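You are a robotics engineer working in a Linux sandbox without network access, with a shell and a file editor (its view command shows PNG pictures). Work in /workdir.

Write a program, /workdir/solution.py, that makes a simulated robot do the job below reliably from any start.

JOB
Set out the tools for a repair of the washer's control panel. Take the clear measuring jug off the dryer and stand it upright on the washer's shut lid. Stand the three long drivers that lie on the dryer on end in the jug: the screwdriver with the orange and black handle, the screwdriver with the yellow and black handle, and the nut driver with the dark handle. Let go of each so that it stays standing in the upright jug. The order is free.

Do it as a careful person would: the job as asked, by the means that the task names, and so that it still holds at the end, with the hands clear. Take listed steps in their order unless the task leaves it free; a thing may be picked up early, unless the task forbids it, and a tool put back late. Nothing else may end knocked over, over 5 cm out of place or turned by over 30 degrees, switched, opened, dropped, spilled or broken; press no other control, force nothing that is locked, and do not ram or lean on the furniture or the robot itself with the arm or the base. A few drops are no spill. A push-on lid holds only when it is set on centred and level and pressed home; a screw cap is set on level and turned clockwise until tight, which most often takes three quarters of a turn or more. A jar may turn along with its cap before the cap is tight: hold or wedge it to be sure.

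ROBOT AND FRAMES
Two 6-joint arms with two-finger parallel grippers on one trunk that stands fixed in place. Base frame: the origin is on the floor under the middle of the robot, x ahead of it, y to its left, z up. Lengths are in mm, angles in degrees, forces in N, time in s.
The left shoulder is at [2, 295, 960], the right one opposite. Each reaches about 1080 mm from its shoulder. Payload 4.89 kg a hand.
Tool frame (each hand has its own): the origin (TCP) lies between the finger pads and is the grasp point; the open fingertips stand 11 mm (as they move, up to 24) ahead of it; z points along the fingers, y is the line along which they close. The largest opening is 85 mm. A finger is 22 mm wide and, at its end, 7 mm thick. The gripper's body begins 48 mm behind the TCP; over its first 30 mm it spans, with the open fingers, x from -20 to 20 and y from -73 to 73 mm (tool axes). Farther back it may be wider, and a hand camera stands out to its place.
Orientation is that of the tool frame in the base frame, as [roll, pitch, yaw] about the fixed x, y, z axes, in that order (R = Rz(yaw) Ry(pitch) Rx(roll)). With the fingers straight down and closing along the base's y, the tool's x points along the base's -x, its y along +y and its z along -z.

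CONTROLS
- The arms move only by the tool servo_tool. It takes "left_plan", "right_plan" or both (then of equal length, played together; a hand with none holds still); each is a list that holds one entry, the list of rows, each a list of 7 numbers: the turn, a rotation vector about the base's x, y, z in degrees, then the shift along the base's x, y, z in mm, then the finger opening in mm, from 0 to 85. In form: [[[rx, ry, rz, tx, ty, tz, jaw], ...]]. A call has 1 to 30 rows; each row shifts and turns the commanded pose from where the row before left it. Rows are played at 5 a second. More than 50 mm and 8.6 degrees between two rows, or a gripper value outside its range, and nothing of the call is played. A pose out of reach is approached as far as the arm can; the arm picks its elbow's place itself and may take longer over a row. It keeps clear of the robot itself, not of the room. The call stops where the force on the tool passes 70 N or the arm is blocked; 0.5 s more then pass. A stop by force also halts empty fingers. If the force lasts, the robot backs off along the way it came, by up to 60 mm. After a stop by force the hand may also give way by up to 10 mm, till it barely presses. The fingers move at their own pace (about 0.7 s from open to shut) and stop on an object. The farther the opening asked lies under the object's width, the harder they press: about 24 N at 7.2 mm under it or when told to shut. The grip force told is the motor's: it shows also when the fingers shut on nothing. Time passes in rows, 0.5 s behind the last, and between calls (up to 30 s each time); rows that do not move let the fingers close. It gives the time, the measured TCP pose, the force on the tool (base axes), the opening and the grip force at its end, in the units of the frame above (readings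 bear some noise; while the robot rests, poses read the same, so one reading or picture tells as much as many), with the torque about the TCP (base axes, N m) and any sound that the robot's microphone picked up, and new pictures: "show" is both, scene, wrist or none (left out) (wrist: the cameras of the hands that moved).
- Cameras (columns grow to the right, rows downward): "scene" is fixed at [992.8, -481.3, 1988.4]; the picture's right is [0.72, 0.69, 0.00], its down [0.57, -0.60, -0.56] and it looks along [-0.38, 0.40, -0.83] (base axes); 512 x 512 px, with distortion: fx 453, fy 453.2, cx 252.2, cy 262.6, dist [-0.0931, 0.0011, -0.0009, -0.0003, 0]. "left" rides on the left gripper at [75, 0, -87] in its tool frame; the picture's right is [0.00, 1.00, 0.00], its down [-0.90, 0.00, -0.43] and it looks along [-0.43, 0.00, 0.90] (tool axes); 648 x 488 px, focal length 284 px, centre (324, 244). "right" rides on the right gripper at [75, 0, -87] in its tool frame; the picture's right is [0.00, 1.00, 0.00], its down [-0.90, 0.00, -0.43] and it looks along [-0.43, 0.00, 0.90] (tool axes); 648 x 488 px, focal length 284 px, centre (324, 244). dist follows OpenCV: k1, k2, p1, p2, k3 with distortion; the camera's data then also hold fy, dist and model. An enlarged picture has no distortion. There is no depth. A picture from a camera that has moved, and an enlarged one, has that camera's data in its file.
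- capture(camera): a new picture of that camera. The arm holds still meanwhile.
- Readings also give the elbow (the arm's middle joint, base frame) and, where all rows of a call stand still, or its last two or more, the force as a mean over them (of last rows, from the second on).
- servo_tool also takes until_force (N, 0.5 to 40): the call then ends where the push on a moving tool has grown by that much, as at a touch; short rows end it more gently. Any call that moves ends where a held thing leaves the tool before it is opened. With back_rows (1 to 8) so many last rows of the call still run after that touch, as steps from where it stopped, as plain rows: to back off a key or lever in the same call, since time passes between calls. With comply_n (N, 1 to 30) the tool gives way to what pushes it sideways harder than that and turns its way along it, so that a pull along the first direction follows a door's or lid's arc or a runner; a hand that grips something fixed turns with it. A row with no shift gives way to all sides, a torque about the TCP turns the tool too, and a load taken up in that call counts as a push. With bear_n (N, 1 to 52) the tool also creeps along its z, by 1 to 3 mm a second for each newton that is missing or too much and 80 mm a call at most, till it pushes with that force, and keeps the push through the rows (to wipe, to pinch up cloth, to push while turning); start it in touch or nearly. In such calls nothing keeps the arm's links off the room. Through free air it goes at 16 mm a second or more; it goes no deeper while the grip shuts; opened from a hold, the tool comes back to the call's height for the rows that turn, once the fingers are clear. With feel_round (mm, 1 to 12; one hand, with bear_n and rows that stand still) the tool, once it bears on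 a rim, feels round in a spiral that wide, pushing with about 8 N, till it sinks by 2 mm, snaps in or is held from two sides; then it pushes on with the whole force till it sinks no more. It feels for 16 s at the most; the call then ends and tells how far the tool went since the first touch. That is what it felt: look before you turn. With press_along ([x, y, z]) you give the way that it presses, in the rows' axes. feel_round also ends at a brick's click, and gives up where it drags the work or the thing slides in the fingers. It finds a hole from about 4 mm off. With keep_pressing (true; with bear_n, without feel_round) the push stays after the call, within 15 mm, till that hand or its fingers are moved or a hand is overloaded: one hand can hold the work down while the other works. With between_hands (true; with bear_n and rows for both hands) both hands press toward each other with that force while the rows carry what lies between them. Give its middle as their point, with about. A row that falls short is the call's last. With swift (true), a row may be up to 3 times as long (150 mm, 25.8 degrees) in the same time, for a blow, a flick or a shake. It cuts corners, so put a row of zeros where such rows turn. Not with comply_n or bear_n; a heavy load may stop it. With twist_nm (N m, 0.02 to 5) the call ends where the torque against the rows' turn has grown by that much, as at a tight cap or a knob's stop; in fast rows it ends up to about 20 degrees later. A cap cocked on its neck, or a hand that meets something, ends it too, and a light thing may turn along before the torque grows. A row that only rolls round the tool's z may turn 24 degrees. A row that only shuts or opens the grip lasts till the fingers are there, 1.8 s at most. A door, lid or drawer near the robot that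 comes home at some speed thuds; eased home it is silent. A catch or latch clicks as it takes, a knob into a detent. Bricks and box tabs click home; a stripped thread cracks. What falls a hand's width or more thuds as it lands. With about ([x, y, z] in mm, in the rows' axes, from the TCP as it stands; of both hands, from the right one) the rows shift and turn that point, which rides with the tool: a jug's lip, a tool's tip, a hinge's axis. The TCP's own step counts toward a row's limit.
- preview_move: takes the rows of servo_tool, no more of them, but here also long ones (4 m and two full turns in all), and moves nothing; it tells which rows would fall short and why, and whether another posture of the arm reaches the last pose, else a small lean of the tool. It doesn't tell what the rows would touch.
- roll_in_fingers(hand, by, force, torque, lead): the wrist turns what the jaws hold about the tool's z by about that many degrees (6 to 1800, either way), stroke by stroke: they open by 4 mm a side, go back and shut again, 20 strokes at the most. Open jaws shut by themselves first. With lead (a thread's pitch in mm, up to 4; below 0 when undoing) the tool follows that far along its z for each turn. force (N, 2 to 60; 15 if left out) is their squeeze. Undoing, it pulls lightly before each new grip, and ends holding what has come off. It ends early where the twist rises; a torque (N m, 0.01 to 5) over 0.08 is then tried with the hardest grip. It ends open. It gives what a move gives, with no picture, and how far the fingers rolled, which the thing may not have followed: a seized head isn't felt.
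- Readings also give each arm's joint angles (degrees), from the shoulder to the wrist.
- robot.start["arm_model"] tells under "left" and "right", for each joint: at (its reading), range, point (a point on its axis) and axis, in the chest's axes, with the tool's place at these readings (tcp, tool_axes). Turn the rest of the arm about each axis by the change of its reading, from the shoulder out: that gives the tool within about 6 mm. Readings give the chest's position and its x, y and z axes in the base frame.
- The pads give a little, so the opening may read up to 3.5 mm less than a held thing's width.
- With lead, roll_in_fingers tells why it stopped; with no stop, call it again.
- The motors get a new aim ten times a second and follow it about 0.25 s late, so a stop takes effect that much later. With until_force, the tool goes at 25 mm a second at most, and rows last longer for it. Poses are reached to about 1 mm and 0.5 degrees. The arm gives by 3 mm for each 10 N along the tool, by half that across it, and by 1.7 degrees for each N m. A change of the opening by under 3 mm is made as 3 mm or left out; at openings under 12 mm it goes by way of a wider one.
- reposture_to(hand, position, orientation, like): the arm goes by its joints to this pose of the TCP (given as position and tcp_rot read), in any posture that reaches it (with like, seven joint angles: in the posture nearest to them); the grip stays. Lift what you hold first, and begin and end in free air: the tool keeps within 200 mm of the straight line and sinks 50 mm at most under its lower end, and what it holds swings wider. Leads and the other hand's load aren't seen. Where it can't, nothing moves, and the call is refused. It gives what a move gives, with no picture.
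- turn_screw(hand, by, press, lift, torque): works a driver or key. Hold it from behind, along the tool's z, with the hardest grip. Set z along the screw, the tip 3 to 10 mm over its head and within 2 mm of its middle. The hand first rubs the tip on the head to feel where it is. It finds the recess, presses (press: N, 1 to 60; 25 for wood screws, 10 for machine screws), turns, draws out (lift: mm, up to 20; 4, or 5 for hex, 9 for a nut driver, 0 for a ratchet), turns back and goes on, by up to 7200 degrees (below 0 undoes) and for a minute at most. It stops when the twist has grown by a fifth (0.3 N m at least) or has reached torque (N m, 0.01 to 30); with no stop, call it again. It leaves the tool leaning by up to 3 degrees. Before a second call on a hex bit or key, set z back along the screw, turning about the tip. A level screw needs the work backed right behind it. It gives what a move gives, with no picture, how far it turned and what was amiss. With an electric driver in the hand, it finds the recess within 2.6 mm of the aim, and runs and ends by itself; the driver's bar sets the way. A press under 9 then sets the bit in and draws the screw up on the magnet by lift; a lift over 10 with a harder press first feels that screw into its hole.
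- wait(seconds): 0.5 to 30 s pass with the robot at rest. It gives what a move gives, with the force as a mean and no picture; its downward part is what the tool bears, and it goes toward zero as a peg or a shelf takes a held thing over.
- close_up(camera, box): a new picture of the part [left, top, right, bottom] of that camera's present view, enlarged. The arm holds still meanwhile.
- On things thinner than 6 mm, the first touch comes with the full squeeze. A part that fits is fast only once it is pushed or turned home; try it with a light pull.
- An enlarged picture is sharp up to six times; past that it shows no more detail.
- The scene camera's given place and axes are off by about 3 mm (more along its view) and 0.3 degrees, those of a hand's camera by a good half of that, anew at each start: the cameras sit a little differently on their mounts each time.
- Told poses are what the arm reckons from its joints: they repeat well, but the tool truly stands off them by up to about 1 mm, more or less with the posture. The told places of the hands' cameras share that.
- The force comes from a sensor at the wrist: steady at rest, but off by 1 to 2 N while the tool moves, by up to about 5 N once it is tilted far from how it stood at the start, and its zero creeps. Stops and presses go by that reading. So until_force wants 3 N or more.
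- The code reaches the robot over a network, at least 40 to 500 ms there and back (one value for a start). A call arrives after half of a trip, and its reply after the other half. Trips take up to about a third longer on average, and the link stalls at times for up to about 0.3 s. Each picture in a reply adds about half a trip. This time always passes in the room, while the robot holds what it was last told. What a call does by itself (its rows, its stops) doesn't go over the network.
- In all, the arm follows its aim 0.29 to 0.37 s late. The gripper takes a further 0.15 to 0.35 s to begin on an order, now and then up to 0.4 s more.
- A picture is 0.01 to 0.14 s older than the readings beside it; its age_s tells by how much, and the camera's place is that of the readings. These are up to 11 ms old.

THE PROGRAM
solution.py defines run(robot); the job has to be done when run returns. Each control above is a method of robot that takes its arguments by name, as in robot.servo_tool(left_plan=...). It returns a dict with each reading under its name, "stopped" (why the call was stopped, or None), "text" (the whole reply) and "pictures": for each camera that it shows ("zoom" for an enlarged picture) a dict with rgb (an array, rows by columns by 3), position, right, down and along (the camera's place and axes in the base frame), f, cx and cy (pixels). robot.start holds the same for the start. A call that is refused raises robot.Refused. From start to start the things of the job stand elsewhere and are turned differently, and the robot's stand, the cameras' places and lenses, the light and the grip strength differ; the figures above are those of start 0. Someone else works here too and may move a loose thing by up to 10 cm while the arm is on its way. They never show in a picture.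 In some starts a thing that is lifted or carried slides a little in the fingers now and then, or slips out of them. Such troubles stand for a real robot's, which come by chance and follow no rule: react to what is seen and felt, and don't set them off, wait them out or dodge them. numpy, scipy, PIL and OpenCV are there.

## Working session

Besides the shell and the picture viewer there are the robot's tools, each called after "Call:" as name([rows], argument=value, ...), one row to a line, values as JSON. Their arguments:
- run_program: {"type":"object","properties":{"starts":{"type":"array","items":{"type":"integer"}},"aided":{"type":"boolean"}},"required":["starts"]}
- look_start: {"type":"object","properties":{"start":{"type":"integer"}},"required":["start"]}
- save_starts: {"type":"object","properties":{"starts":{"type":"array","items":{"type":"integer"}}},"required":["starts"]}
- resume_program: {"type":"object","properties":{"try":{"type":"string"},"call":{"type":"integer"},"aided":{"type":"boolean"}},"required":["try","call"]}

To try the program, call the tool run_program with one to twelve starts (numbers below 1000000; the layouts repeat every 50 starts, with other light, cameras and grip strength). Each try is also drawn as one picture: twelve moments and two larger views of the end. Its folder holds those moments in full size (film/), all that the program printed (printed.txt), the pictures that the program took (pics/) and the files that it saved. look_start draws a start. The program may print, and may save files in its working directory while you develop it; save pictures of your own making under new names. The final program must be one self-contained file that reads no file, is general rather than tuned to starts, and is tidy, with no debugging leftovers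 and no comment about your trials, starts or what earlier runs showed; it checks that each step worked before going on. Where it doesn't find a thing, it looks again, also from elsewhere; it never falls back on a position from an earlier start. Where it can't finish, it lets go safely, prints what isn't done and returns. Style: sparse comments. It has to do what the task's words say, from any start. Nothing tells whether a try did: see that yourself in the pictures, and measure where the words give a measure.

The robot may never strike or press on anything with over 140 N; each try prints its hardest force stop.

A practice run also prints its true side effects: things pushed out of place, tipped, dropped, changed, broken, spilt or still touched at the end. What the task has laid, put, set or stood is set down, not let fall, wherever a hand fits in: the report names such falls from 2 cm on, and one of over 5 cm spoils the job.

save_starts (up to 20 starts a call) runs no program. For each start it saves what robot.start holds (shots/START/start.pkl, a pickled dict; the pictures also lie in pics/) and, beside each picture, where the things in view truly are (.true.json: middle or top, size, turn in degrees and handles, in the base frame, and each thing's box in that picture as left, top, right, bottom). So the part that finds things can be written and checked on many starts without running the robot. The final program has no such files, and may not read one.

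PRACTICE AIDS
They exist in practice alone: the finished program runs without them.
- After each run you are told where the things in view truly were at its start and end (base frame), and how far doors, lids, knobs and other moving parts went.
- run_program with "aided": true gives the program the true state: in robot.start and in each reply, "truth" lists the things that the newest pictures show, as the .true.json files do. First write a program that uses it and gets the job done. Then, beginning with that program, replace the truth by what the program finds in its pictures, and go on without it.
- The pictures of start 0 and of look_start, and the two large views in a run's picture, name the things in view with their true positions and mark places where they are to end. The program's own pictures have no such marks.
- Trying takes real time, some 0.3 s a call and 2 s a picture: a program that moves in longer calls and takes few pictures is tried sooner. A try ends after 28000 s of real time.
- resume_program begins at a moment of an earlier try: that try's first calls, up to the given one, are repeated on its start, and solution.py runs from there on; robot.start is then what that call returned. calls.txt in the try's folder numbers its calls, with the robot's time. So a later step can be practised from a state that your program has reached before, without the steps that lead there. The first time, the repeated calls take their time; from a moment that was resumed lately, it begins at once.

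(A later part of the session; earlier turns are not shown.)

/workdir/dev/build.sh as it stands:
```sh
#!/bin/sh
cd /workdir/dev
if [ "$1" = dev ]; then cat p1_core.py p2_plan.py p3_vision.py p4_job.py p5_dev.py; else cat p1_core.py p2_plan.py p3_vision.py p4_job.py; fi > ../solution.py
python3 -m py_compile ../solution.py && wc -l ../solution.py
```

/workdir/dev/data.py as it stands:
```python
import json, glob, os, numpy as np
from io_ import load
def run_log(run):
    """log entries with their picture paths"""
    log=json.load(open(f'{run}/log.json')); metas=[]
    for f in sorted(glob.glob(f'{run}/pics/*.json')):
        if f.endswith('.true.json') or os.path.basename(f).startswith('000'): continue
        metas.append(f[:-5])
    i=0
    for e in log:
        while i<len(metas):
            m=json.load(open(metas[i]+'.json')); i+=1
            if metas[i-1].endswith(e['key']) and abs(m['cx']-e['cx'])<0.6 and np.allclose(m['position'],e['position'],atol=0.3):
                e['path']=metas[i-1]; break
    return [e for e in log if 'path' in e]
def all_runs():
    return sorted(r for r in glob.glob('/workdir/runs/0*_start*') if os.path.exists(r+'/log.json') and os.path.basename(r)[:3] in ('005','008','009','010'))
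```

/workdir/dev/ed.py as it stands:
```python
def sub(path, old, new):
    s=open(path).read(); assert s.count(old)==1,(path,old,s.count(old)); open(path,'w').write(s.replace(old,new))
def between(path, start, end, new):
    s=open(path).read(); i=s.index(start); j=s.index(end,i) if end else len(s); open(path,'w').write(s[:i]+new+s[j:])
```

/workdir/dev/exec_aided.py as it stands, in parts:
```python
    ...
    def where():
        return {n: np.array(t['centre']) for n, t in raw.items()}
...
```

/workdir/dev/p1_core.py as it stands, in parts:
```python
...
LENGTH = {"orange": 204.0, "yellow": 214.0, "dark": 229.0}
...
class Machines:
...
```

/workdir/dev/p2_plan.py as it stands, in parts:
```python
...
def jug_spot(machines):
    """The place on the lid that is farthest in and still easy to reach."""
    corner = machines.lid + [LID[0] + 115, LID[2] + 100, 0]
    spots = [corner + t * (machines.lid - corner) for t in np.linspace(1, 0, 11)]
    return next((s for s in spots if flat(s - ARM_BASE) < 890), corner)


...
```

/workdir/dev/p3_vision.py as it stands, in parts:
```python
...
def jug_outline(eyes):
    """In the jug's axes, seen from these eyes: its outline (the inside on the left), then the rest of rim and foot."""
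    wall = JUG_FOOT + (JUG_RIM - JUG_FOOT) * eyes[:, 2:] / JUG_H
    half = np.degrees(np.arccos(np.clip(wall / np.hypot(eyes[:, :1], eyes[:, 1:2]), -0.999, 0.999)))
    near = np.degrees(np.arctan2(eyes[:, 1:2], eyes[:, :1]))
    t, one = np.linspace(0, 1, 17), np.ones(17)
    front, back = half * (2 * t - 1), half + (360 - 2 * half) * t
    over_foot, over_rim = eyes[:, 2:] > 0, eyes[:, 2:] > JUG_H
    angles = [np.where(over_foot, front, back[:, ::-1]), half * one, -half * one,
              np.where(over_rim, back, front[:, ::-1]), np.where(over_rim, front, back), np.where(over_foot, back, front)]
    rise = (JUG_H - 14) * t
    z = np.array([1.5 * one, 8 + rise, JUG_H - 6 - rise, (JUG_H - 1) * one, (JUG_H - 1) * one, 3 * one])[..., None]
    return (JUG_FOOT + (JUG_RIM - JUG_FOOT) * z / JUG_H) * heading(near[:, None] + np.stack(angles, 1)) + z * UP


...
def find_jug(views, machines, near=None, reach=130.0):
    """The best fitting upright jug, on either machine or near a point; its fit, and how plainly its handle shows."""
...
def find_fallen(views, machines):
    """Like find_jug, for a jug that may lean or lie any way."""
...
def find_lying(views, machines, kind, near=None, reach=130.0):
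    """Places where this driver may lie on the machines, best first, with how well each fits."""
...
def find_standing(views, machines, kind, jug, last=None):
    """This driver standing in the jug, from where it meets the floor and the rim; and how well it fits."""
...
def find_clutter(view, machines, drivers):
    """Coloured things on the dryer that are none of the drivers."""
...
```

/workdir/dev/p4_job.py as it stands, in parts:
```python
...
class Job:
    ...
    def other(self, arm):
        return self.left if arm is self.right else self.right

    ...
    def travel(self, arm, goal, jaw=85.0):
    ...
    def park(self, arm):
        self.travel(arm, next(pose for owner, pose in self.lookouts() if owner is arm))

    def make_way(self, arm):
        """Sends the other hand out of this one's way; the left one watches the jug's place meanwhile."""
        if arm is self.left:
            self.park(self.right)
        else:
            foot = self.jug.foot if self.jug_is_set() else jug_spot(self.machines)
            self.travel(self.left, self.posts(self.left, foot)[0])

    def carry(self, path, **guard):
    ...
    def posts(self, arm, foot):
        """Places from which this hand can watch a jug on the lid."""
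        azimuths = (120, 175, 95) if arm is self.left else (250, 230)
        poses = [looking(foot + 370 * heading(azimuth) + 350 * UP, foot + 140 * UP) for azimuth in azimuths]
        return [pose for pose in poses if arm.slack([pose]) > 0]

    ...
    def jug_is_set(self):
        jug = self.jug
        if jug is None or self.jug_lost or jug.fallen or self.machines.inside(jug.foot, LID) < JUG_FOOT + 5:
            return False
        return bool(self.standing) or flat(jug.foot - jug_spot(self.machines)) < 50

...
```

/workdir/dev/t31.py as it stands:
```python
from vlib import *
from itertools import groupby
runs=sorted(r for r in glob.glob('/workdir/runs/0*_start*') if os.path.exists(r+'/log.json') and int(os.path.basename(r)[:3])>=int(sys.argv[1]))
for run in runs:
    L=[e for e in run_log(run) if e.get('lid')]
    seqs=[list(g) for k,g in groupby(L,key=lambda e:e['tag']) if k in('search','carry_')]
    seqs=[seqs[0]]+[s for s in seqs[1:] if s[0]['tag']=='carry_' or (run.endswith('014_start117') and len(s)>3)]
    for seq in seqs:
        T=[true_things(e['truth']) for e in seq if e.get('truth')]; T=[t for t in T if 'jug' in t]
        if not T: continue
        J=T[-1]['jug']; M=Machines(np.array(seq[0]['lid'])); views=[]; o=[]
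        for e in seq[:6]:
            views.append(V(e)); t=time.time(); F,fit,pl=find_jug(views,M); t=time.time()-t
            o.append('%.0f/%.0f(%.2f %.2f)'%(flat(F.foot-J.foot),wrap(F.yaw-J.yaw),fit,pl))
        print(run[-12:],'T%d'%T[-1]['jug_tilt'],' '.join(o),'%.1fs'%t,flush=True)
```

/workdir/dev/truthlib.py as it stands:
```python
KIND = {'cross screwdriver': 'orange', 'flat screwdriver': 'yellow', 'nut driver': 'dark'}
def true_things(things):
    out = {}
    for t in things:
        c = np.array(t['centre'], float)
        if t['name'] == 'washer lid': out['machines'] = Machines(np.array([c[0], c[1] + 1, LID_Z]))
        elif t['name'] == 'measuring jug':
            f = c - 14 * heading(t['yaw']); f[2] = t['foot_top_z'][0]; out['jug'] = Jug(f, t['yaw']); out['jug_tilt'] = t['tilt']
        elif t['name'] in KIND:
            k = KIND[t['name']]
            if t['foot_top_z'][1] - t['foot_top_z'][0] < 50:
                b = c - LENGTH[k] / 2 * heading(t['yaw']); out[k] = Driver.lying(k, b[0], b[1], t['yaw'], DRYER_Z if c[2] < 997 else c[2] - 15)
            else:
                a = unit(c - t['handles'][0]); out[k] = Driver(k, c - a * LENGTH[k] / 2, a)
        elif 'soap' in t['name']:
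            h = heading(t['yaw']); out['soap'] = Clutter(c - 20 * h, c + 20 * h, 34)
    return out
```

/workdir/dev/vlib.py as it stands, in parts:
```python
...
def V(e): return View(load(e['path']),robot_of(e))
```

```bash
cd /workdir/dev && python3 - <<'EOF'
from ed import sub
sub('p3_vision.py',"""np.where(over_rim, front, back), np.where(over_foot, back, front)]""","""np.where(over_rim, front, back),
              np.where(over_foot, back, front)]""")
sub('p4_job.py',"""        if arm is self.left:
            self.park(self.right)
        else:
            foot = self.jug.foot if self.jug_is_set() else jug_spot(self.machines)
            self.travel(self.left, self.posts(self.left, foot)[0])
""","""        posts = self.posts(self.left, self.jug.foot if self.jug_is_set() else jug_spot(self.machines))
        if arm is self.right and posts:
            self.travel(self.left, posts[0])
        else:
            self.park(self.other(arm))
""")
EOF
./build.sh; head -20 vlib.py; 
mkdir -p /tmp/cmp && (timeout 500 python3 t2.py > /tmp/cmp/new_t2.txt 2>&1 &) ; rm -rf /tmp/cmp/old && mkdir -p /tmp/cmp/old && cp old4/p*.py vlib.py t2.py t31.py /tmp/cmp/old/ ; grep -n "workdir" vlib.py
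```

```text
1589 ../solution.py
for f in ('p1_core.py','p2_plan.py','p3_vision.py','truthlib.py'): exec(open('/workdir/dev/'+f).read())
from data import *
import time,sys
np.set_printoptions(suppress=True,precision=1,linewidth=200)
def P(x): return Pose(np.array(x[0],float),Rotation.from_euler('xyz',x[1],degrees=True).as_matrix())
def robot_of(e):
    parts=[]
    for s in ('left','right'):
        q=P(e[s]); b=hand_balls(e[s][2]); parts.append((q.place(b[0]),b[1]))
        l=Arm(None,s,{}).solve([q])[1][0]
        if not np.isnan(l).any(): parts.append((l,np.full(len(l),62.)))
    return [Body(*joined(*parts))]
def V(e): return View(load(e['path']),robot_of(e))
1:for f in ('p1_core.py','p2_plan.py','p3_vision.py','truthlib.py'): exec(open('/workdir/dev/'+f).read())
```

```bash
cd /tmp/cmp/old && cp /workdir/dev/truthlib.py /workdir/dev/data.py . && sed -i "s#/workdir/dev/#/tmp/cmp/old/#" vlib.py && timeout 500 python3 t2.py > /tmp/cmp/old_t2.txt 2>&1; sleep 5; diff <(sed -E 's/[0-9.]+s( |$)//g' /tmp/cmp/old_t2.txt) <(sed -E 's/[0-9.]+s( |$)//g' /tmp/cmp/new_t2.txt) && echo same; wc -l /tmp/cmp/*_t2.txt; head -3 /tmp/cmp/new_t2.txt
cat > /tmp/cmp/tv.py <<'EOF'
from vlib import *
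runs=sorted(glob.glob('/workdir/runs/016_start*'))[:3]
np.set_printoptions(precision=2)
for run in runs:
    L=[e for e in run_log(run) if e.get('lid')]
    e=L[0]; M=Machines(np.array(e['lid'])); v=V(e)
    print(find_jug([v],M))
    print(find_fallen([v],M)[1])
    ds=[]
    for k in LENGTH:
        r=find_lying([v],M,k); print(r[0]); ds.append(r[0][0])
    print(find_clutter(v,M,ds))
    v=V(L[-1]); J=find_jug([v],M)[0]
    print([find_standing([v],M,k,J) for k in LENGTH])
EOF
cp /tmp/cmp/tv.py /tmp/cmp/old/tv.py; cp /tmp/cmp/tv.py /workdir/dev/tv_cmp.py
(cd /tmp/cmp/old && python3 tv.py > ../old_v.txt 2>&1) & (cd /workdir/dev && python3 tv_cmp.py > /tmp/cmp/new_v.txt 2>&1); wait; diff /tmp/cmp/old_v.txt /tmp/cmp/new_v.txt && echo same vision; head -5 /tmp/cmp/new_v.txt | cut -c1-200
```

```text
1,8d0
< Traceback (most recent call last):
<   File "/tmp/cmp/old/t2.py", line 1, in <module>
<     from vlib import *
<   File "/tmp/cmp/old/vlib.py", line 2, in <module>
<     from data import *
<   File "/tmp/cmp/old/data.py", line 2, in <module>
<     from io_ import load
< ModuleNotFoundError: No module named 'io_'
  0 /tmp/cmp/new_t2.txt
  8 /tmp/cmp/old_t2.txt
  8 total
1,8c1,27
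< Traceback (most recent call last):
<   File "/tmp/cmp/old/tv.py", line 1, in <module>
<     from vlib import *
<   File "/tmp/cmp/old/vlib.py", line 2, in <module>
<     from data import *
<   File "/tmp/cmp/old/data.py", line 2, in <module>
<     from io_ import load
< ModuleNotFoundError: No module named 'io_'
---
> (Jug(foot=array([ 498.14, -527.07,  972.  ]), yaw=np.float64(90.0), lean=array([[1., 0., 0.],
>        [0., 1., 0.],
>        [0., 0., 1.]])), 0.5168563745686942, np.float64(0.006085952171740683))
> 0.7079479682340587
> (Driver(kind='orange', butt=array([ 950.45, -176.68,  989.99]), axis=array([-1.  , -0.02, -0.06])), 0.6558947312480817)
> (Driver(kind='yellow', butt=array([ 578.68, -353.22,  989.99]), axis=array([ 0.19,  0.98, -0.06])), 0.7537221543898711)
> (Driver(kind='dark', butt=array([ 556.16, -643.61,  989.26]), axis=array([-0.16,  0.99, -0.05])), 0.9047819344627148)
> [Clutter(a=array([ 752.51, -596.73,  987.  ]), b=array([ 752.51, -560.73,  987.  ]), radius=38.5)]
> [(Driver(kind='orange', butt=array([ 586.48,  301.66, 1190.96]), axis=array([ 0.17, -0.24, -0.96])), 0.6199257680258029), (Driver(kind='yellow', butt=array([ 688.78,  234.84, 1194.18]), axis=array([-0.35,  0.23, -0.91])), 0.6817637987712151), (Driver(kind='dark', butt=array([ 615.5 ,  189.93, 1209.48]), axis=array([ 0.12,  0.34, -0.93])), 0.7900723652840972)]
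> (Jug(foot=array([ 894.11, -379.55,  972.  ]), yaw=np.float64(94.5), lean=array([[1., 0., 0.],
>        [0., 1., 0.],
>        [0., 0., 1.]])), 0.9260932962450653, np.float64(0.41581174663753884))
> 0.9466380733058856
> (Driver(kind='orange', butt=array([ 691.06, -137.79,  989.99]), axis=array([-0.02, -1.  , -0.06])), 0.8185410499351061)
> (Driver(kind='yellow', butt=array([ 623.76, -546.5 ,  989.99]), axis=array([-0.03,  1.  , -0.06])), 0.8101006314420968)
> (Driver(kind='dark', butt=array([ 453.63, -385.8 ,  989.26]), axis=array([ 0.39,  0.92, -0.05])), 0.8651194939304074)
> [Clutter(a=array([ 751.42, -582.31,  987.  ]), b=array([ 751.42, -546.31,  987.  ]), radius=37.0)]
> [(Driver(kind='orange', butt=array([ 610.5 ,  294.45, 1190.05]), axis=array([ 0.17, -0.26, -0.95])), 0.680535490279093), (Driver(kind='yellow', butt=array([ 683.6 ,  242.95, 1209.32]), axis=array([ 0.01,  0.08, -1.  ])), 0.7061810456978981), (Driver(kind='dark', butt=array([ 617.34,  174.65, 1202.32]), axis=array([ 0.27,  0.37, -0.89])), 0.8784418916051286)]
> (Jug(foot=array([ 853.63, -177.73,  972.  ]), yaw=np.float64(0.0), lean=array([[1., 0., 0.],
>        [0., 1., 0.],
>        [0., 0., 1.]])), 0.9858031571818487, np.float64(0.09289266733303714))
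> 1.0229752226107733
> (Driver(kind='orange', butt=array([ 703.77, -189.9 ,  989.99]), axis=array([ 0.04,  1.  , -0.06])), 0.7632437956679446)
> (Driver(kind='yellow', butt=array([467.22, 147.59, 989.99]), axis=array([ 0.67, -0.74, -0.06])), 0.7546756303070101)
> (Driver(kind='dark', butt=array([ 644.04, -417.67,  989.99]), axis=array([-0.92,  0.39, -0.06])), 0.8059490803839934)
> [Clutter(a=array([ 753.47, -396.12,  987.  ]), b=array([ 753.47, -363.12,  987.  ]), radius=37.0)]
> [(Driver(kind='orange', butt=array([ 629.08,  339.47, 1198.44]), axis=array([ 0.09,  0.08, -0.99])), 0.49269894951190213), (Driver(kind='yellow', butt=array([ 558.81,  396.78, 1190.26]), axis=array([ 0.3 , -0.29, -0.91])), 0.519666321565769), (Driver(kind='dark', butt=array([ 563.8 ,  311.94, 1203.63]), axis=array([ 0.34,  0.25, -0.91])), 0.6724172112684708)]
(Jug(foot=array([ 498.14, -527.07,  972.  ]), yaw=np.float64(90.0), lean=array([[1., 0., 0.],
       [0., 1., 0.],
       [0., 0., 1.]])), 0.5168563745686942, np.float64(0.006085952171740683))
0.7079479682340587
(Driver(kind='orange', butt=array([ 950.45, -176.68,  989.99]), axis=array([-1.  , -0.02, -0.06])), 0.6558947312480817)
```

```bash
cd /tmp/cmp/old && cp /workdir/dev/io_.py . && (python3 tv.py > ../old_v.txt 2>&1; diff /tmp/cmp/old_v.txt /tmp/cmp/new_v.txt && echo same vision); timeout 500 python3 t2.py > /tmp/cmp/old_t2.txt 2>&1; wc -l /tmp/cmp/*_t2.txt;  diff <(sed -E 's/[0-9.]+s( |$)//g' /tmp/cmp/old_t2.txt) <(sed -E 's/[0-9.]+s( |$)//g' /tmp/cmp/new_t2.txt) && echo same plans
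```

```text
same vision
  30 /tmp/cmp/new_t2.txt
  30 /tmp/cmp/old_t2.txt
  60 total
same plans
```

Call:
run_program(starts=[30,31,32,33,34,35,36,37,38,39], aided=false)

```text
start 30: the program ran to its end; ended at 279 s after 115 calls; force stops 0; side effects: none; picture: runs/017_start30/film.png
truly, at the start (base frame, mm): measuring jug middle [828.0, -170.0, 1044.0], turned -175.0 degrees; washer lid middle [733.0, 299.0, 985.0], turned to -0.0 degrees (shut 0.0, open 104.0); cross screwdriver middle [738.0, -507.0, 987.0], turned 167.0 degrees; flat screwdriver middle [665.0, -245.0, 987.0], turned -96.0 degrees; nut driver middle [569.0, -390.0, 987.0], turned -108.0 degrees
truly, at the end (base frame, mm): measuring jug middle [679.0, 184.0, 1064.0], turned -106.0 degrees; washer lid middle [733.0, 299.0, 985.0], turned to -0.0 degrees (shut 0.0, open 104.0); cross screwdriver middle [676.0, 219.0, 1094.0], turned -92.0 degrees; flat screwdriver middle [706.0, 185.0, 1097.0], turned 136.0 degrees; nut driver middle [685.0, 169.0, 1100.0], turned 55.0 degrees
truly, parts that move: washer lid turns from 0 (shut) to 104 (open) degrees: -0 at the start, -0 to -0 on the way, -0 at the end; dryer heat dial turns from 0 (shut) to 120 (open) degrees: 0 at the start, 0 to 0 on the way, 0 at the end; washer start button slides from 0 (shut) to 5 (open) mm: -0 at the start, -0 to -0 on the way, -0 at the end; dryer wrinkle care dial turns from 0 (shut) to 60 (open) degrees: 0 at the start, 0 to 0 on the way, 0 at the end; dryer timer dial turns from 0 (shut) to 180 (open) degrees: -0 at the start, -0 to -0 on the way, -0 at the end; washer cycle dial turns from 0 (shut) to 250 (open) degrees: 0 at the start, 0 to 0 on the way, 0 at the end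; dryer start button slides from 0 (shut) to 5 (open) mm: -0 at the start, -0 to -0 on the way, -0 at the end; dryer drum turns from 0 (shut) to 360 (open) degrees: 0 at the start, 0 to 0 on the way, 0 at the end
The jug stands on the washer's lid with the three drivers standing in it.

start 31: the program ran to its end; ended at 289 s after 113 calls; force stops 0; side effects: none; picture: runs/017_start31/film.png
truly, at the start (base frame, mm): measuring jug middle [879.0, -400.0, 1044.0], turned 77.0 degrees; washer lid middle [733.0, 299.0, 985.0], turned to -0.0 degrees (shut 0.0, open 104.0); cross screwdriver middle [848.0, -216.0, 987.0], turned -149.0 degrees; flat screwdriver middle [717.0, -580.0, 987.0], turned 23.0 degrees; nut driver middle [552.0, -691.0, 985.0], turned -98.0 degrees
truly, at the end (base frame, mm): measuring jug middle [688.0, 210.0, 1064.0], turned 78.0 degrees; washer lid middle [733.0, 299.0, 985.0], turned to -0.0 degrees (shut 0.0, open 104.0); cross screwdriver middle [677.0, 215.0, 1094.0], turned -82.0 degrees; flat screwdriver middle [663.0, 194.0, 1095.0], turned -58.0 degrees; nut driver middle [683.0, 162.0, 1099.0], turned 59.0 degrees
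truly, parts that move: washer lid turns from 0 (shut) to 104 (open) degrees: -0 at the start, -0 to -0 on the way, -0 at the end; dryer timer dial turns from 0 (shut) to 180 (open) degrees: -0 at the start, -0 to -0 on the way, -0 at the end; dryer wrinkle care dial turns from 0 (shut) to 60 (open) degrees: 0 at the start, 0 to 0 on the way, 0 at the end; dryer start button slides from 0 (shut) to 5 (open) mm: -0 at the start, -0 to -0 on the way, -0 at the end; dryer heat dial turns from 0 (shut) to 120 (open) degrees: 0 at the start, 0 to 0 on the way, 0 at the end; washer cycle dial turns from 0 (shut) to 250 (open) degrees: 0 at the start, 0 to 0 on the way, 0 at the end; washer start button slides from 0 (shut) to 5 (open) mm: -0 at the start, -0 to -0 on the way, -0 at the end; washer temperature dial turns from 0 (shut) to 120 (open) degrees: 0 at the start, 0 to 0 on the way, 0 at the end
The jug stands on the washer's lid with the three drivers standing in it.

start 32: the program ran to its end; ended at 356 s after 173 calls; force stops 0; side effects: none; picture: runs/017_start32/film.png
truly, at the start (base frame, mm): measuring jug middle [831.0, -332.0, 1044.0], turned -92.0 degrees; washer lid middle [683.0, 349.0, 985.0], turned to -0.0 degrees (shut 0.0, open 104.0); cross screwdriver middle [707.0, -110.0, 987.0], turned -168.0 degrees; flat screwdriver middle [626.0, -229.0, 987.0], turned 23.0 degrees; nut driver middle [595.0, -530.0, 987.0], turned 152.0 degrees
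truly, at the end (base frame, mm): measuring jug middle [640.0, 245.0, 1064.0], turned -117.0 degrees; washer lid middle [683.0, 349.0, 985.0], turned to -0.0 degrees (shut 0.0, open 104.0); cross screwdriver middle [625.0, 274.0, 1094.0], turned -60.0 degrees; flat screwdriver middle [671.0, 245.0, 1098.0], turned 138.0 degrees; nut driver middle [631.0, 231.0, 1106.0], turned 9.0 degrees
truly, parts that move: washer lid turns from 0 (shut) to 104 (open) degrees: -0 at the start, -0 to -0 on the way, -0 at the end; dryer timer dial turns from 0 (shut) to 180 (open) degrees: -0 at the start, -0 to -0 on the way, -0 at the end; dryer wrinkle care dial turns from 0 (shut) to 60 (open) degrees: 0 at the start, 0 to 0 on the way, 0 at the end; dryer start button slides from 0 (shut) to 5 (open) mm: -0 at the start, -0 to -0 on the way, -0 at the end; dryer heat dial turns from 0 (shut) to 120 (open) degrees: 0 at the start, 0 to 0 on the way, 0 at the end; washer cycle dial turns from 0 (shut) to 250 (open) degrees: 0 at the start, 0 to 0 on the way, 0 at the end; washer start button slides from 0 (shut) to 5 (open) mm: -0 at the start, -0 to -0 on the way, -0 at the end; washer temperature dial turns from 0 (shut) to 120 (open) degrees: 0 at the start, 0 to 0 on the way, 0 at the end
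measuring jug: it is not where it was
nut driver: it slipped out of the fingers
nut driver: it slipped out of the fingers
nut driver: it slipped out of the fingers
The jug stands on the washer's lid with the three drivers standing in it.

start 33: the program ran to its end; ended at 252 s after 113 calls; force stops 0; side effects: none; picture: runs/017_start33/film.png
truly, at the start (base frame, mm): measuring jug middle [865.0, -358.0, 1044.0], turned 64.0 degrees; washer lid middle [733.0, 349.0, 985.0], turned to -0.0 degrees (shut 0.0, open 104.0); cross screwdriver middle [716.0, -251.0, 987.0], turned -86.0 degrees; flat screwdriver middle [660.0, -309.0, 987.0], turned -90.0 degrees; nut driver middle [620.0, -471.0, 987.0], turned 176.0 degrees
truly, at the end (base frame, mm): measuring jug middle [674.0, 223.0, 1064.0], turned 79.0 degrees; washer lid middle [733.0, 349.0, 985.0], turned to -0.0 degrees (shut 0.0, open 104.0); cross screwdriver middle [663.0, 228.0, 1093.0], turned -88.0 degrees; flat screwdriver middle [693.0, 195.0, 1098.0], turned 136.0 degrees; nut driver middle [636.0, 203.0, 1105.0], turned -51.0 degrees
truly, parts that move: washer lid turns from 0 (shut) to 104 (open) degrees: -0 at the start, -0 to -0 on the way, -0 at the end; dryer timer dial turns from 0 (shut) to 180 (open) degrees: -0 at the start, -0 to -0 on the way, -0 at the end; dryer wrinkle care dial turns from 0 (shut) to 60 (open) degrees: 0 at the start, 0 to 0 on the way, 0 at the end; dryer start button slides from 0 (shut) to 5 (open) mm: -0 at the start, -0 to -0 on the way, -0 at the end; dryer heat dial turns from 0 (shut) to 120 (open) degrees: 0 at the start, 0 to 0 on the way, 0 at the end; washer start button slides from 0 (shut) to 5 (open) mm: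 -0 at the start, -0 to -0 on the way, -0 at the end; washer cycle dial turns from 0 (shut) to 250 (open) degrees: -0 at the start, -0 to -0 on the way, -0 at the end; dryer door turns from 0 (shut) to 115 (open) degrees: 0 at the start, 0 to 0 on the way, 0 at the end
The jug stands on the washer's lid with the three drivers standing in it.

start 34: the program ran to its end; ended at 378 s after 156 calls; force stops 0; side effects: none; picture: runs/017_start34/film.png
truly, at the start (base frame, mm): measuring jug middle [820.0, -125.0, 1044.0], turned 12.0 degrees; washer lid middle [683.0, 349.0, 985.0], turned to -0.0 degrees (shut 0.0, open 104.0); cross screwdriver middle [690.0, -116.0, 987.0], turned -90.0 degrees; flat screwdriver middle [538.0, -80.0, 987.0], turned -4.0 degrees; nut driver middle [628.0, -369.0, 987.0], turned 109.0 degrees
truly, at the end (base frame, mm): measuring jug middle [655.0, 262.0, 1064.0], turned 24.0 degrees; washer lid middle [683.0, 349.0, 985.0], turned to -0.0 degrees (shut 0.0, open 104.0); cross screwdriver middle [622.0, 272.0, 1094.0], turned -65.0 degrees; flat screwdriver middle [669.0, 254.0, 1101.0], turned 154.0 degrees; nut driver middle [607.0, 232.0, 1104.0], turned -23.0 degrees
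truly, parts that move: washer lid turns from 0 (shut) to 104 (open) degrees: -0 at the start, -0 to -0 on the way, -0 at the end; dryer heat dial turns from 0 (shut) to 120 (open) degrees: 0 at the start, 0 to 0 on the way, 0 at the end; dryer wrinkle care dial turns from 0 (shut) to 60 (open) degrees: 0 at the start, 0 to 0 on the way, 0 at the end; washer start button slides from 0 (shut) to 5 (open) mm: -0 at the start, -0 to -0 on the way, -0 at the end; dryer timer dial turns from 0 (shut) to 180 (open) degrees: -0 at the start, -0 to -0 on the way, -0 at the end; washer cycle dial turns from 0 (shut) to 250 (open) degrees: -0 at the start, -0 to -0 on the way, -0 at the end; washer temperature dial turns from 0 (shut) to 120 (open) degrees: 0 at the start, 0 to 0 on the way, 0 at the end; dryer start button slides from 0 (shut) to 5 (open) mm: -0 at the start, -0 to -0 on the way, -0 at the end
yellow screwdriver: it slipped out of the fingers
yellow screwdriver: it slipped out of the fingers
nut driver: it slipped out of the fingers
The jug stands on the washer's lid with the three drivers standing in it.

start 35: the program ran to its end; ended at 258 s after 123 calls; force stops 0; side effects: none; picture: runs/017_start35/film.png
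truly, at the start (base frame, mm): measuring jug middle [847.0, -97.0, 1044.0], turned -10.0 degrees; washer lid middle [683.0, 399.0, 985.0], turned to -0.0 degrees (shut 0.0, open 104.0); cross screwdriver middle [810.0, -346.0, 987.0], turned -165.0 degrees; flat screwdriver middle [597.0, -325.0, 987.0], turned 78.0 degrees; nut driver middle [497.0, -286.0, 987.0], turned -101.0 degrees
truly, at the end (base frame, mm): measuring jug middle [641.0, 268.0, 1064.0], turned 28.0 degrees; washer lid middle [683.0, 399.0, 985.0], turned to -0.0 degrees (shut 0.0, open 104.0); cross screwdriver middle [612.0, 260.0, 1086.0], turned -73.0 degrees; flat screwdriver middle [654.0, 249.0, 1099.0], turned 151.0 degrees; nut driver middle [611.0, 227.0, 1105.0], turned 27.0 degrees
truly, parts that move: washer lid turns from 0 (shut) to 104 (open) degrees: -0 at the start, -0 to -0 on the way, -0 at the end; dryer heat dial turns from 0 (shut) to 120 (open) degrees: 0 at the start, 0 to 0 on the way, 0 at the end; dryer wrinkle care dial turns from 0 (shut) to 60 (open) degrees: 0 at the start, 0 to 0 on the way, 0 at the end; washer start button slides from 0 (shut) to 5 (open) mm: -0 at the start, -0 to -0 on the way, -0 at the end; dryer timer dial turns from 0 (shut) to 180 (open) degrees: -0 at the start, -0 to -0 on the way, -0 at the end; dryer start button slides from 0 (shut) to 5 (open) mm: -0 at the start, -0 to -0 on the way, -0 at the end; washer cycle dial turns from 0 (shut) to 250 (open) degrees: 0 at the start, 0 to 0 on the way, 0 at the end; washer temperature dial turns from 0 (shut) to 120 (open) degrees: 0 at the start, 0 to 0 on the way, 0 at the end
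orange screwdriver: it is not where it was
The jug stands on the washer's lid with the three drivers standing in it.

start 36: the program ran to its end; ended at 291 s after 125 calls; force stops 0; side effects: none; picture: runs/017_start36/film.png
truly, at the start (base frame, mm): measuring jug middle [816.0, -168.0, 1044.0], turned 23.0 degrees; washer lid middle [683.0, 299.0, 985.0], turned to -0.0 degrees (shut 0.0, open 104.0); cross screwdriver middle [542.0, -255.0, 987.0], turned 8.0 degrees; flat screwdriver middle [704.0, -420.0, 987.0], turned -11.0 degrees; nut driver middle [578.0, -339.0, 987.0], turned -175.0 degrees
truly, at the end (base frame, mm): measuring jug middle [663.0, 234.0, 1064.0], turned 10.0 degrees; washer lid middle [683.0, 299.0, 985.0], turned to -0.0 degrees (shut 0.0, open 104.0); cross screwdriver middle [640.0, 254.0, 1096.0], turned -92.0 degrees; flat screwdriver middle [673.0, 217.0, 1098.0], turned 131.0 degrees; nut driver middle [619.0, 210.0, 1103.0], turned 3.0 degrees
truly, parts that move: washer lid turns from 0 (shut) to 104 (open) degrees: -0 at the start, -0 to -0 on the way, -0 at the end; dryer heat dial turns from 0 (shut) to 120 (open) degrees: 0 at the start, 0 to 0 on the way, 0 at the end; dryer wrinkle care dial turns from 0 (shut) to 60 (open) degrees: 0 at the start, 0 to 0 on the way, 0 at the end; washer start button slides from 0 (shut) to 5 (open) mm: -0 at the start, -0 to -0 on the way, -0 at the end; dryer timer dial turns from 0 (shut) to 180 (open) degrees: -0 at the start, -0 to -0 on the way, -0 at the end; dryer start button slides from 0 (shut) to 5 (open) mm: -0 at the start, -0 to -0 on the way, -0 at the end; washer cycle dial turns from 0 (shut) to 250 (open) degrees: -0 at the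 start, -0 to -0 on the way, -0 at the end; washer temperature dial turns from 0 (shut) to 120 (open) degrees: 0 at the start, 0 to 0 on the way, 0 at the end
The jug stands on the washer's lid with the three drivers standing in it.

start 37: the program ran to its end; ended at 259 s after 115 calls; force stops 0; side effects: none; picture: runs/017_start37/film.png
truly, at the start (base frame, mm): measuring jug middle [872.0, -179.0, 1044.0], turned 143.0 degrees; washer lid middle [683.0, 299.0, 985.0], turned to -0.0 degrees (shut 0.0, open 104.0); cross screwdriver middle [649.0, -230.0, 987.0], turned -90.0 degrees; flat screwdriver middle [569.0, -260.0, 987.0], turned -90.0 degrees; nut driver middle [645.0, -467.0, 987.0], turned 91.0 degrees
truly, at the end (base frame, mm): measuring jug middle [637.0, 231.0, 1064.0], turned -160.0 degrees; washer lid middle [683.0, 299.0, 985.0], turned to -0.0 degrees (shut 0.0, open 104.0); cross screwdriver middle [627.0, 248.0, 1094.0], turned -66.0 degrees; flat screwdriver middle [676.0, 226.0, 1099.0], turned 159.0 degrees; nut driver middle [639.0, 201.0, 1105.0], turned 38.0 degrees
truly, parts that move: washer lid turns from 0 (shut) to 104 (open) degrees: -0 at the start, -0 to -0 on the way, -0 at the end; dryer heat dial turns from 0 (shut) to 120 (open) degrees: 0 at the start, 0 to 0 on the way, 0 at the end; dryer wrinkle care dial turns from 0 (shut) to 60 (open) degrees: 0 at the start, 0 to 0 on the way, 0 at the end; washer start button slides from 0 (shut) to 5 (open) mm: -0 at the start, -0 to -0 on the way, -0 at the end; dryer timer dial turns from 0 (shut) to 180 (open) degrees: -0 at the start, -0 to -0 on the way, -0 at the end; dryer start button slides from 0 (shut) to 5 (open) mm: -0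 at the start, -0 to -0 on the way, -0 at the end; washer cycle dial turns from 0 (shut) to 250 (open) degrees: 0 at the start, 0 to 0 on the way, 0 at the end; washer temperature dial turns from 0 (shut) to 120 (open) degrees: 0 at the start, 0 to 0 on the way, 0 at the end
The jug stands on the washer's lid with the three drivers standing in it.

start 38: the program ran to its end; ended at 264 s after 114 calls; force stops 0; side effects: none; picture: runs/017_start38/film.png
truly, at the start (base frame, mm): measuring jug middle [890.0, -347.0, 1044.0], turned -97.0 degrees; washer lid middle [683.0, 299.0, 985.0], turned to -0.0 degrees (shut 0.0, open 104.0); cross screwdriver middle [734.0, -450.0, 987.0], turned 65.0 degrees; flat screwdriver middle [623.0, -181.0, 987.0], turned -85.0 degrees; nut driver middle [729.0, -585.0, 987.0], turned -179.0 degrees
truly, at the end (base frame, mm): measuring jug middle [648.0, 218.0, 1064.0], turned -99.0 degrees; washer lid middle [683.0, 299.0, 985.0], turned to -0.0 degrees (shut 0.0, open 104.0); cross screwdriver middle [638.0, 253.0, 1094.0], turned -85.0 degrees; flat screwdriver middle [675.0, 229.0, 1098.0], turned 158.0 degrees; nut driver middle [650.0, 199.0, 1106.0], turned 66.0 degrees
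truly, parts that move: washer lid turns from 0 (shut) to 104 (open) degrees: -0 at the start, -0 to -0 on the way, -0 at the end; dryer wrinkle care dial turns from 0 (shut) to 60 (open) degrees: 0 at the start, 0 to 0 on the way, 0 at the end; dryer timer dial turns from 0 (shut) to 180 (open) degrees: -0 at the start, -0 to -0 on the way, -0 at the end; dryer heat dial turns from 0 (shut) to 120 (open) degrees: 0 at the start, 0 to 0 on the way, 0 at the end; dryer start button slides from 0 (shut) to 5 (open) mm: -0 at the start, -0 to -0 on the way, -0 at the end; washer start button slides from 0 (shut) to 5 (open) mm: -0 at the start, -0 to -0 on the way, -0 at the end; washer cycle dial turns from 0 (shut) to 250 (open) degrees: 0 at the start, 0 to 0 on the way, 0 at the end; washer temperature dial turns from 0 (shut) to 120 (open) degrees: 0 at the start, 0 to 0 on the way, 0 at the end
The jug stands on the washer's lid with the three drivers standing in it.

start 39: the program ran to its end; ended at 321 s after 137 calls; force stops 0; side effects: none; picture: runs/017_start39/film.png
truly, at the start (base frame, mm): measuring jug middle [958.0, -175.0, 1044.0], turned -90.0 degrees; washer lid middle [733.0, 349.0, 985.0], turned to -0.0 degrees (shut 0.0, open 104.0); cross screwdriver middle [832.0, -257.0, 987.0], turned -76.0 degrees; flat screwdriver middle [745.0, -156.0, 987.0], turned -95.0 degrees; nut driver middle [665.0, -392.0, 987.0], turned -30.0 degrees
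truly, at the end (base frame, mm): measuring jug middle [674.0, 197.0, 1064.0], turned -105.0 degrees; washer lid middle [733.0, 349.0, 985.0], turned to -0.0 degrees (shut 0.0, open 104.0); cross screwdriver middle [660.0, 226.0, 1092.0], turned -65.0 degrees; flat screwdriver middle [702.0, 207.0, 1098.0], turned 153.0 degrees; nut driver middle [680.0, 186.0, 1098.0], turned 57.0 degrees
truly, parts that move: washer lid turns from 0 (shut) to 104 (open) degrees: -0 at the start, -0 to -0 on the way, -0 at the end; dryer heat dial turns from 0 (shut) to 120 (open) degrees: 0 at the start, 0 to 0 on the way, 0 at the end; dryer wrinkle care dial turns from 0 (shut) to 60 (open) degrees: 0 at the start, 0 to 0 on the way, 0 at the end; dryer timer dial turns from 0 (shut) to 180 (open) degrees: -0 at the start, -0 to -0 on the way, -0 at the end; washer start button slides from 0 (shut) to 5 (open) mm: -0 at the start, -0 to -0 on the way, -0 at the end; dryer start button slides from 0 (shut) to 5 (open) mm: -0 at the start, -0 to -0 on the way, -0 at the end; washer cycle dial turns from 0 (shut) to 250 (open) degrees: 0 at the start, 0 to 0 on the way, 0 at the end; dryer drum turns from 0 (shut) to 360 (open) degrees: 0 at the start, 0 to 0 on the way, 0 at the end
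orange screwdriver: it is not where it was
The jug stands on the washer's lid with the three drivers standing in it.
```

View /workdir/runs/017_start35/film.png

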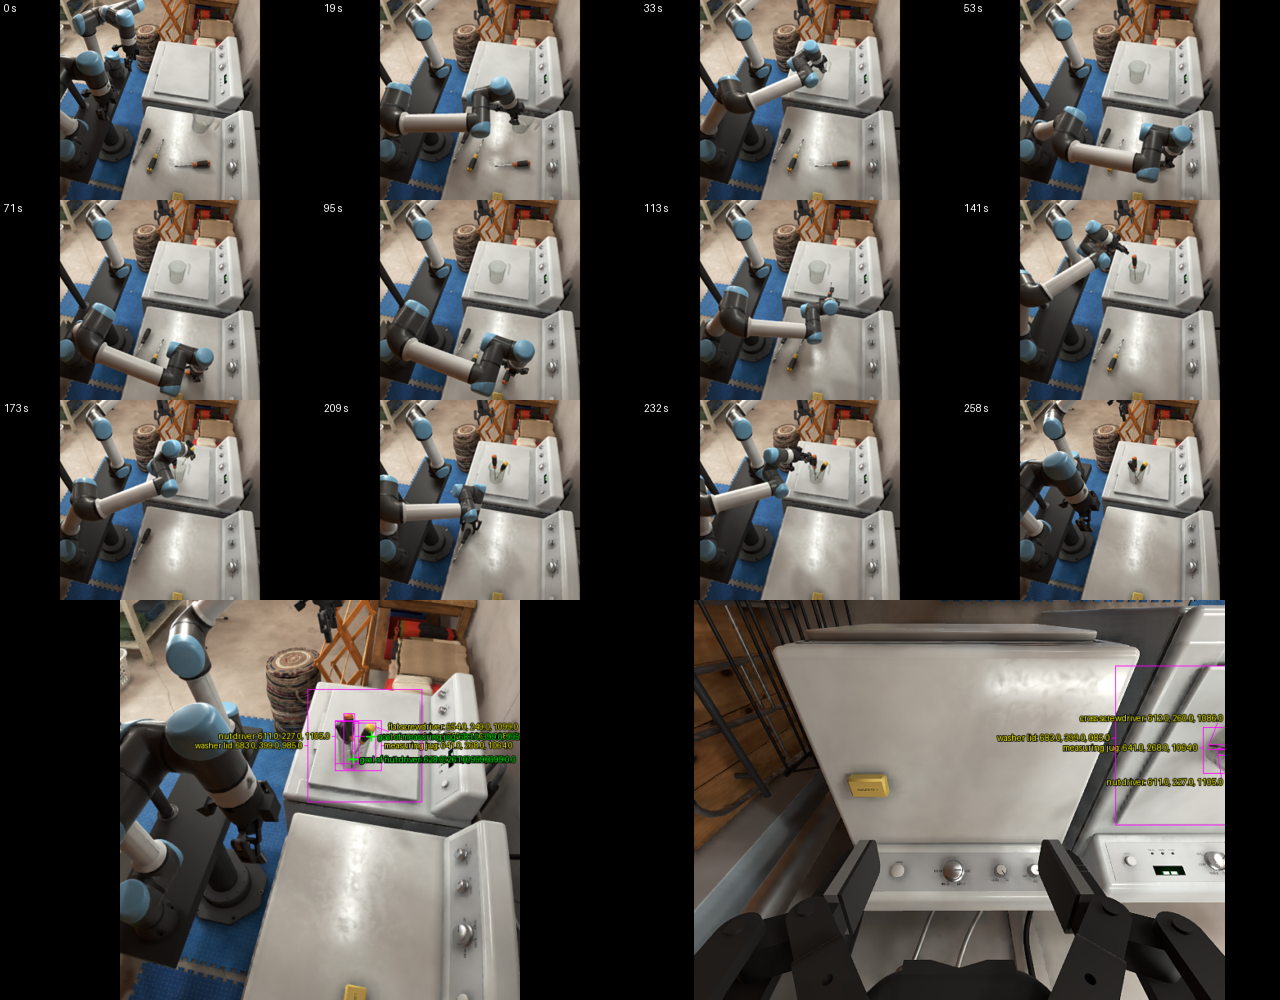

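```bash
cd /workdir/runs && ls 017_start35 017_start35/film; ls 017_start35/pics | tail -8; cat 017_start32/calls.txt | cut -c1-170 | sed -n 95,175p
```

```text
017_start35:
calls.txt
film
film.png
pics
printed.txt
solution.py

017_start35/film:
00_0s.png
01_19s.png
02_33s.png
03_53s.png
04_71s.png
05_95s.png
06_113s.png
07_141s.png
08_173s.png
09_209s.png
10_232s.png
11_258s.png
144_left.json
144_left.png
146_right.json
146_right.png
148_left.json
148_left.png
150_left.json
150_left.png
95 209.8 s servo_tool
96 209.8 s capture
97 211.7 s servo_tool
98 215.6 s servo_tool
99 215.7 s capture
100 218.6 s servo_tool
101 220.2 s servo_tool
102 222.3 s servo_tool
103 224.5 s servo_tool
104 227.5 s servo_tool
105 227.6 s capture
106 228.3 s capture
107 231.9 s servo_tool
108 232.0 s capture
109 233.8 s servo_tool
110 237.8 s servo_tool
111 237.9 s capture
112 240.8 s servo_tool
113 242.5 s servo_tool
114 245.1 s servo_tool
115 247.2 s servo_tool
116 250.0 s servo_tool
117 252.5 s servo_tool
118 252.6 s capture
119 253.3 s capture
120 256.8 s servo_tool
121 256.8 s capture
122 258.7 s servo_tool
123 262.6 s servo_tool
124 262.7 s capture
125 265.4 s servo_tool
126 267.1 s servo_tool
127 269.7 s servo_tool
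128 271.8 s servo_tool
129 274.6 s servo_tool
130 277.4 s servo_tool
131 277.4 s capture
132 278.2 s capture
133 281.6 s servo_tool
134 281.6 s capture
135 283.4 s servo_tool
136 287.4 s servo_tool
137 287.5 s capture
138 290.3 s servo_tool
139 292.1 s servo_tool
140 295.7 s servo_tool
141 295.8 s capture
142 302.3 s servo_tool
143 302.4 s capture
144 302.5 s capture
145 304.2 s servo_tool
146 308.7 s servo_tool
147 312.9 s servo_tool
148 313.0 s capture
149 313.1 s capture
150 317.6 s servo_tool
151 321.8 s servo_tool
152 323.0 s servo_tool
153 323.1 s capture
154 324.8 s servo_tool
155 324.9 s capture
156 325.0 s capture
157 326.4 s servo_tool
158 331.0 s servo_tool
159 335.4 s servo_tool
160 338.5 s servo_tool
161 338.6 s capture
162 338.7 s capture
163 341.1 s servo_tool
164 343.8 s servo_tool
165 343.9 s capture
166 344.0 s capture
167 348.2 s servo_tool
168 348.3 s capture
169 351.3 s servo_tool
170 351.4 s capture
171 354.3 s servo_tool
172 354.4 s capture
173 356.2 s servo_tool
```

```bash
cd /workdir && cat > dev/ends.py <<'EOF'
import sys,glob,os
from PIL import Image,ImageDraw
runs=sorted(glob.glob(sys.argv[1])); tiles=[]
for r in runs:
    L=sorted(glob.glob(r+'/pics/*_left.png'))[-1]; R=sorted(glob.glob(r+'/pics/*_right.png'))[-1]
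    t=Image.new('RGB',(400,260))
    for i,p in enumerate((R,L)):
        t.paste(Image.open(p).convert('RGB').crop((244,140,404,348)).resize((200,260),Image.LANCZOS),(200*i,0))
    ImageDraw.Draw(t).text((4,4),os.path.basename(r),fill=(255,0,255)); tiles.append(t)
n=4; W=Image.new('RGB',(400*n,260*((len(tiles)+n-1)//n)))
for i,t in enumerate(tiles): W.paste(t,(400*(i%n),260*(i//n)))
W.save(sys.argv[2])
EOF
python3 dev/ends.py 'runs/017_*' dev/ends017.png
```

```text
(no output)
```

View /workdir/dev/ends017.png

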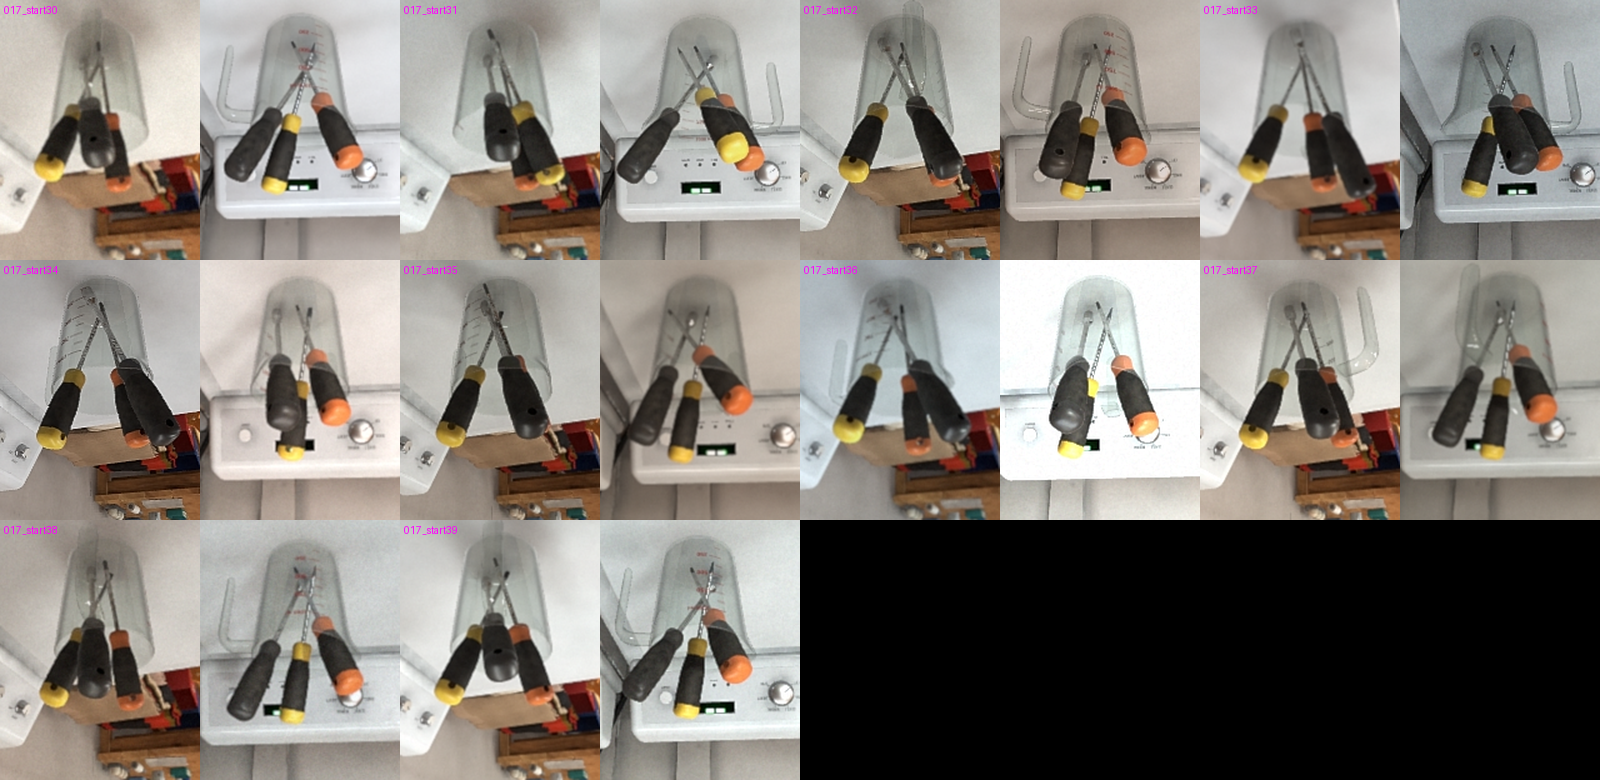

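```bash
cd /workdir && ls runs/017_start32/pics/*.png | tail -42 | xargs -n1 basename | tr '\n' ' '; python3 - <<'EOF'
import glob,os
from PIL import Image,ImageDraw
P=[p for p in sorted(glob.glob('/workdir/runs/017_start32/pics/*_right.png'))]
P=P[-17:-1]
W=Image.new('RGB',(400*4,301*4))
for i,p in enumerate(P):
    t=Image.open(p).convert('RGB').resize((400,301)); ImageDraw.Draw(t).text((4,4),os.path.basename(p),fill=(255,0,255)); W.paste(t,(400*(i%4),301*(i//4)))
W.save('/workdir/dev/s32.png')
EOF
grep -h -i "slip" runs/01[0-6]_*/printed.txt | sort | uniq -c; for r in runs/01[0-7]_*; do n=$(grep -c slipped $r/printed.txt); [ $n -gt 0 ] && echo -n "$(basename $r):$n "; done
```

```text
087_right.png 088_left.png 090_right.png 091_left.png 094_right.png 097_right.png 102_left.png 105_right.png 106_left.png 114_right.png 115_left.png 118_right.png 119_left.png 121_right.png 124_right.png 131_right.png 132_left.png 135_right.png 138_right.png 146_right.png 147_left.png 149_right.png 153_right.png 161_right.png 162_left.png 164_right.png 167_right.png 172_left.png 174_right.png 175_left.png 180_right.png 181_left.png 185_left.png 187_right.png 188_left.png 194_right.png 195_left.png 199_right.png 200_left.png 202_right.png 204_left.png 206_left.png      11 measuring jug: it slipped out of the fingers
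      8 nut driver: it slipped out of the fingers
      9 orange screwdriver: it slipped out of the fingers
      8 yellow screwdriver: it slipped out of the fingers
010_start73:1 010_start76:1 011_start76:7 012_start50:2 012_start51:1 012_start57:2 012_start58:1 012_start59:4 013_start106:2 015_start109:1 015_start112:1 015_start113:1 015_start117:1 015_start121:1 015_start122:1 015_start123:1 015_start124:1 015_start125:1 015_start126:1 016_start108:3 016_start117:1 016_start127:1 017_start32:3 017_start34:3 
```

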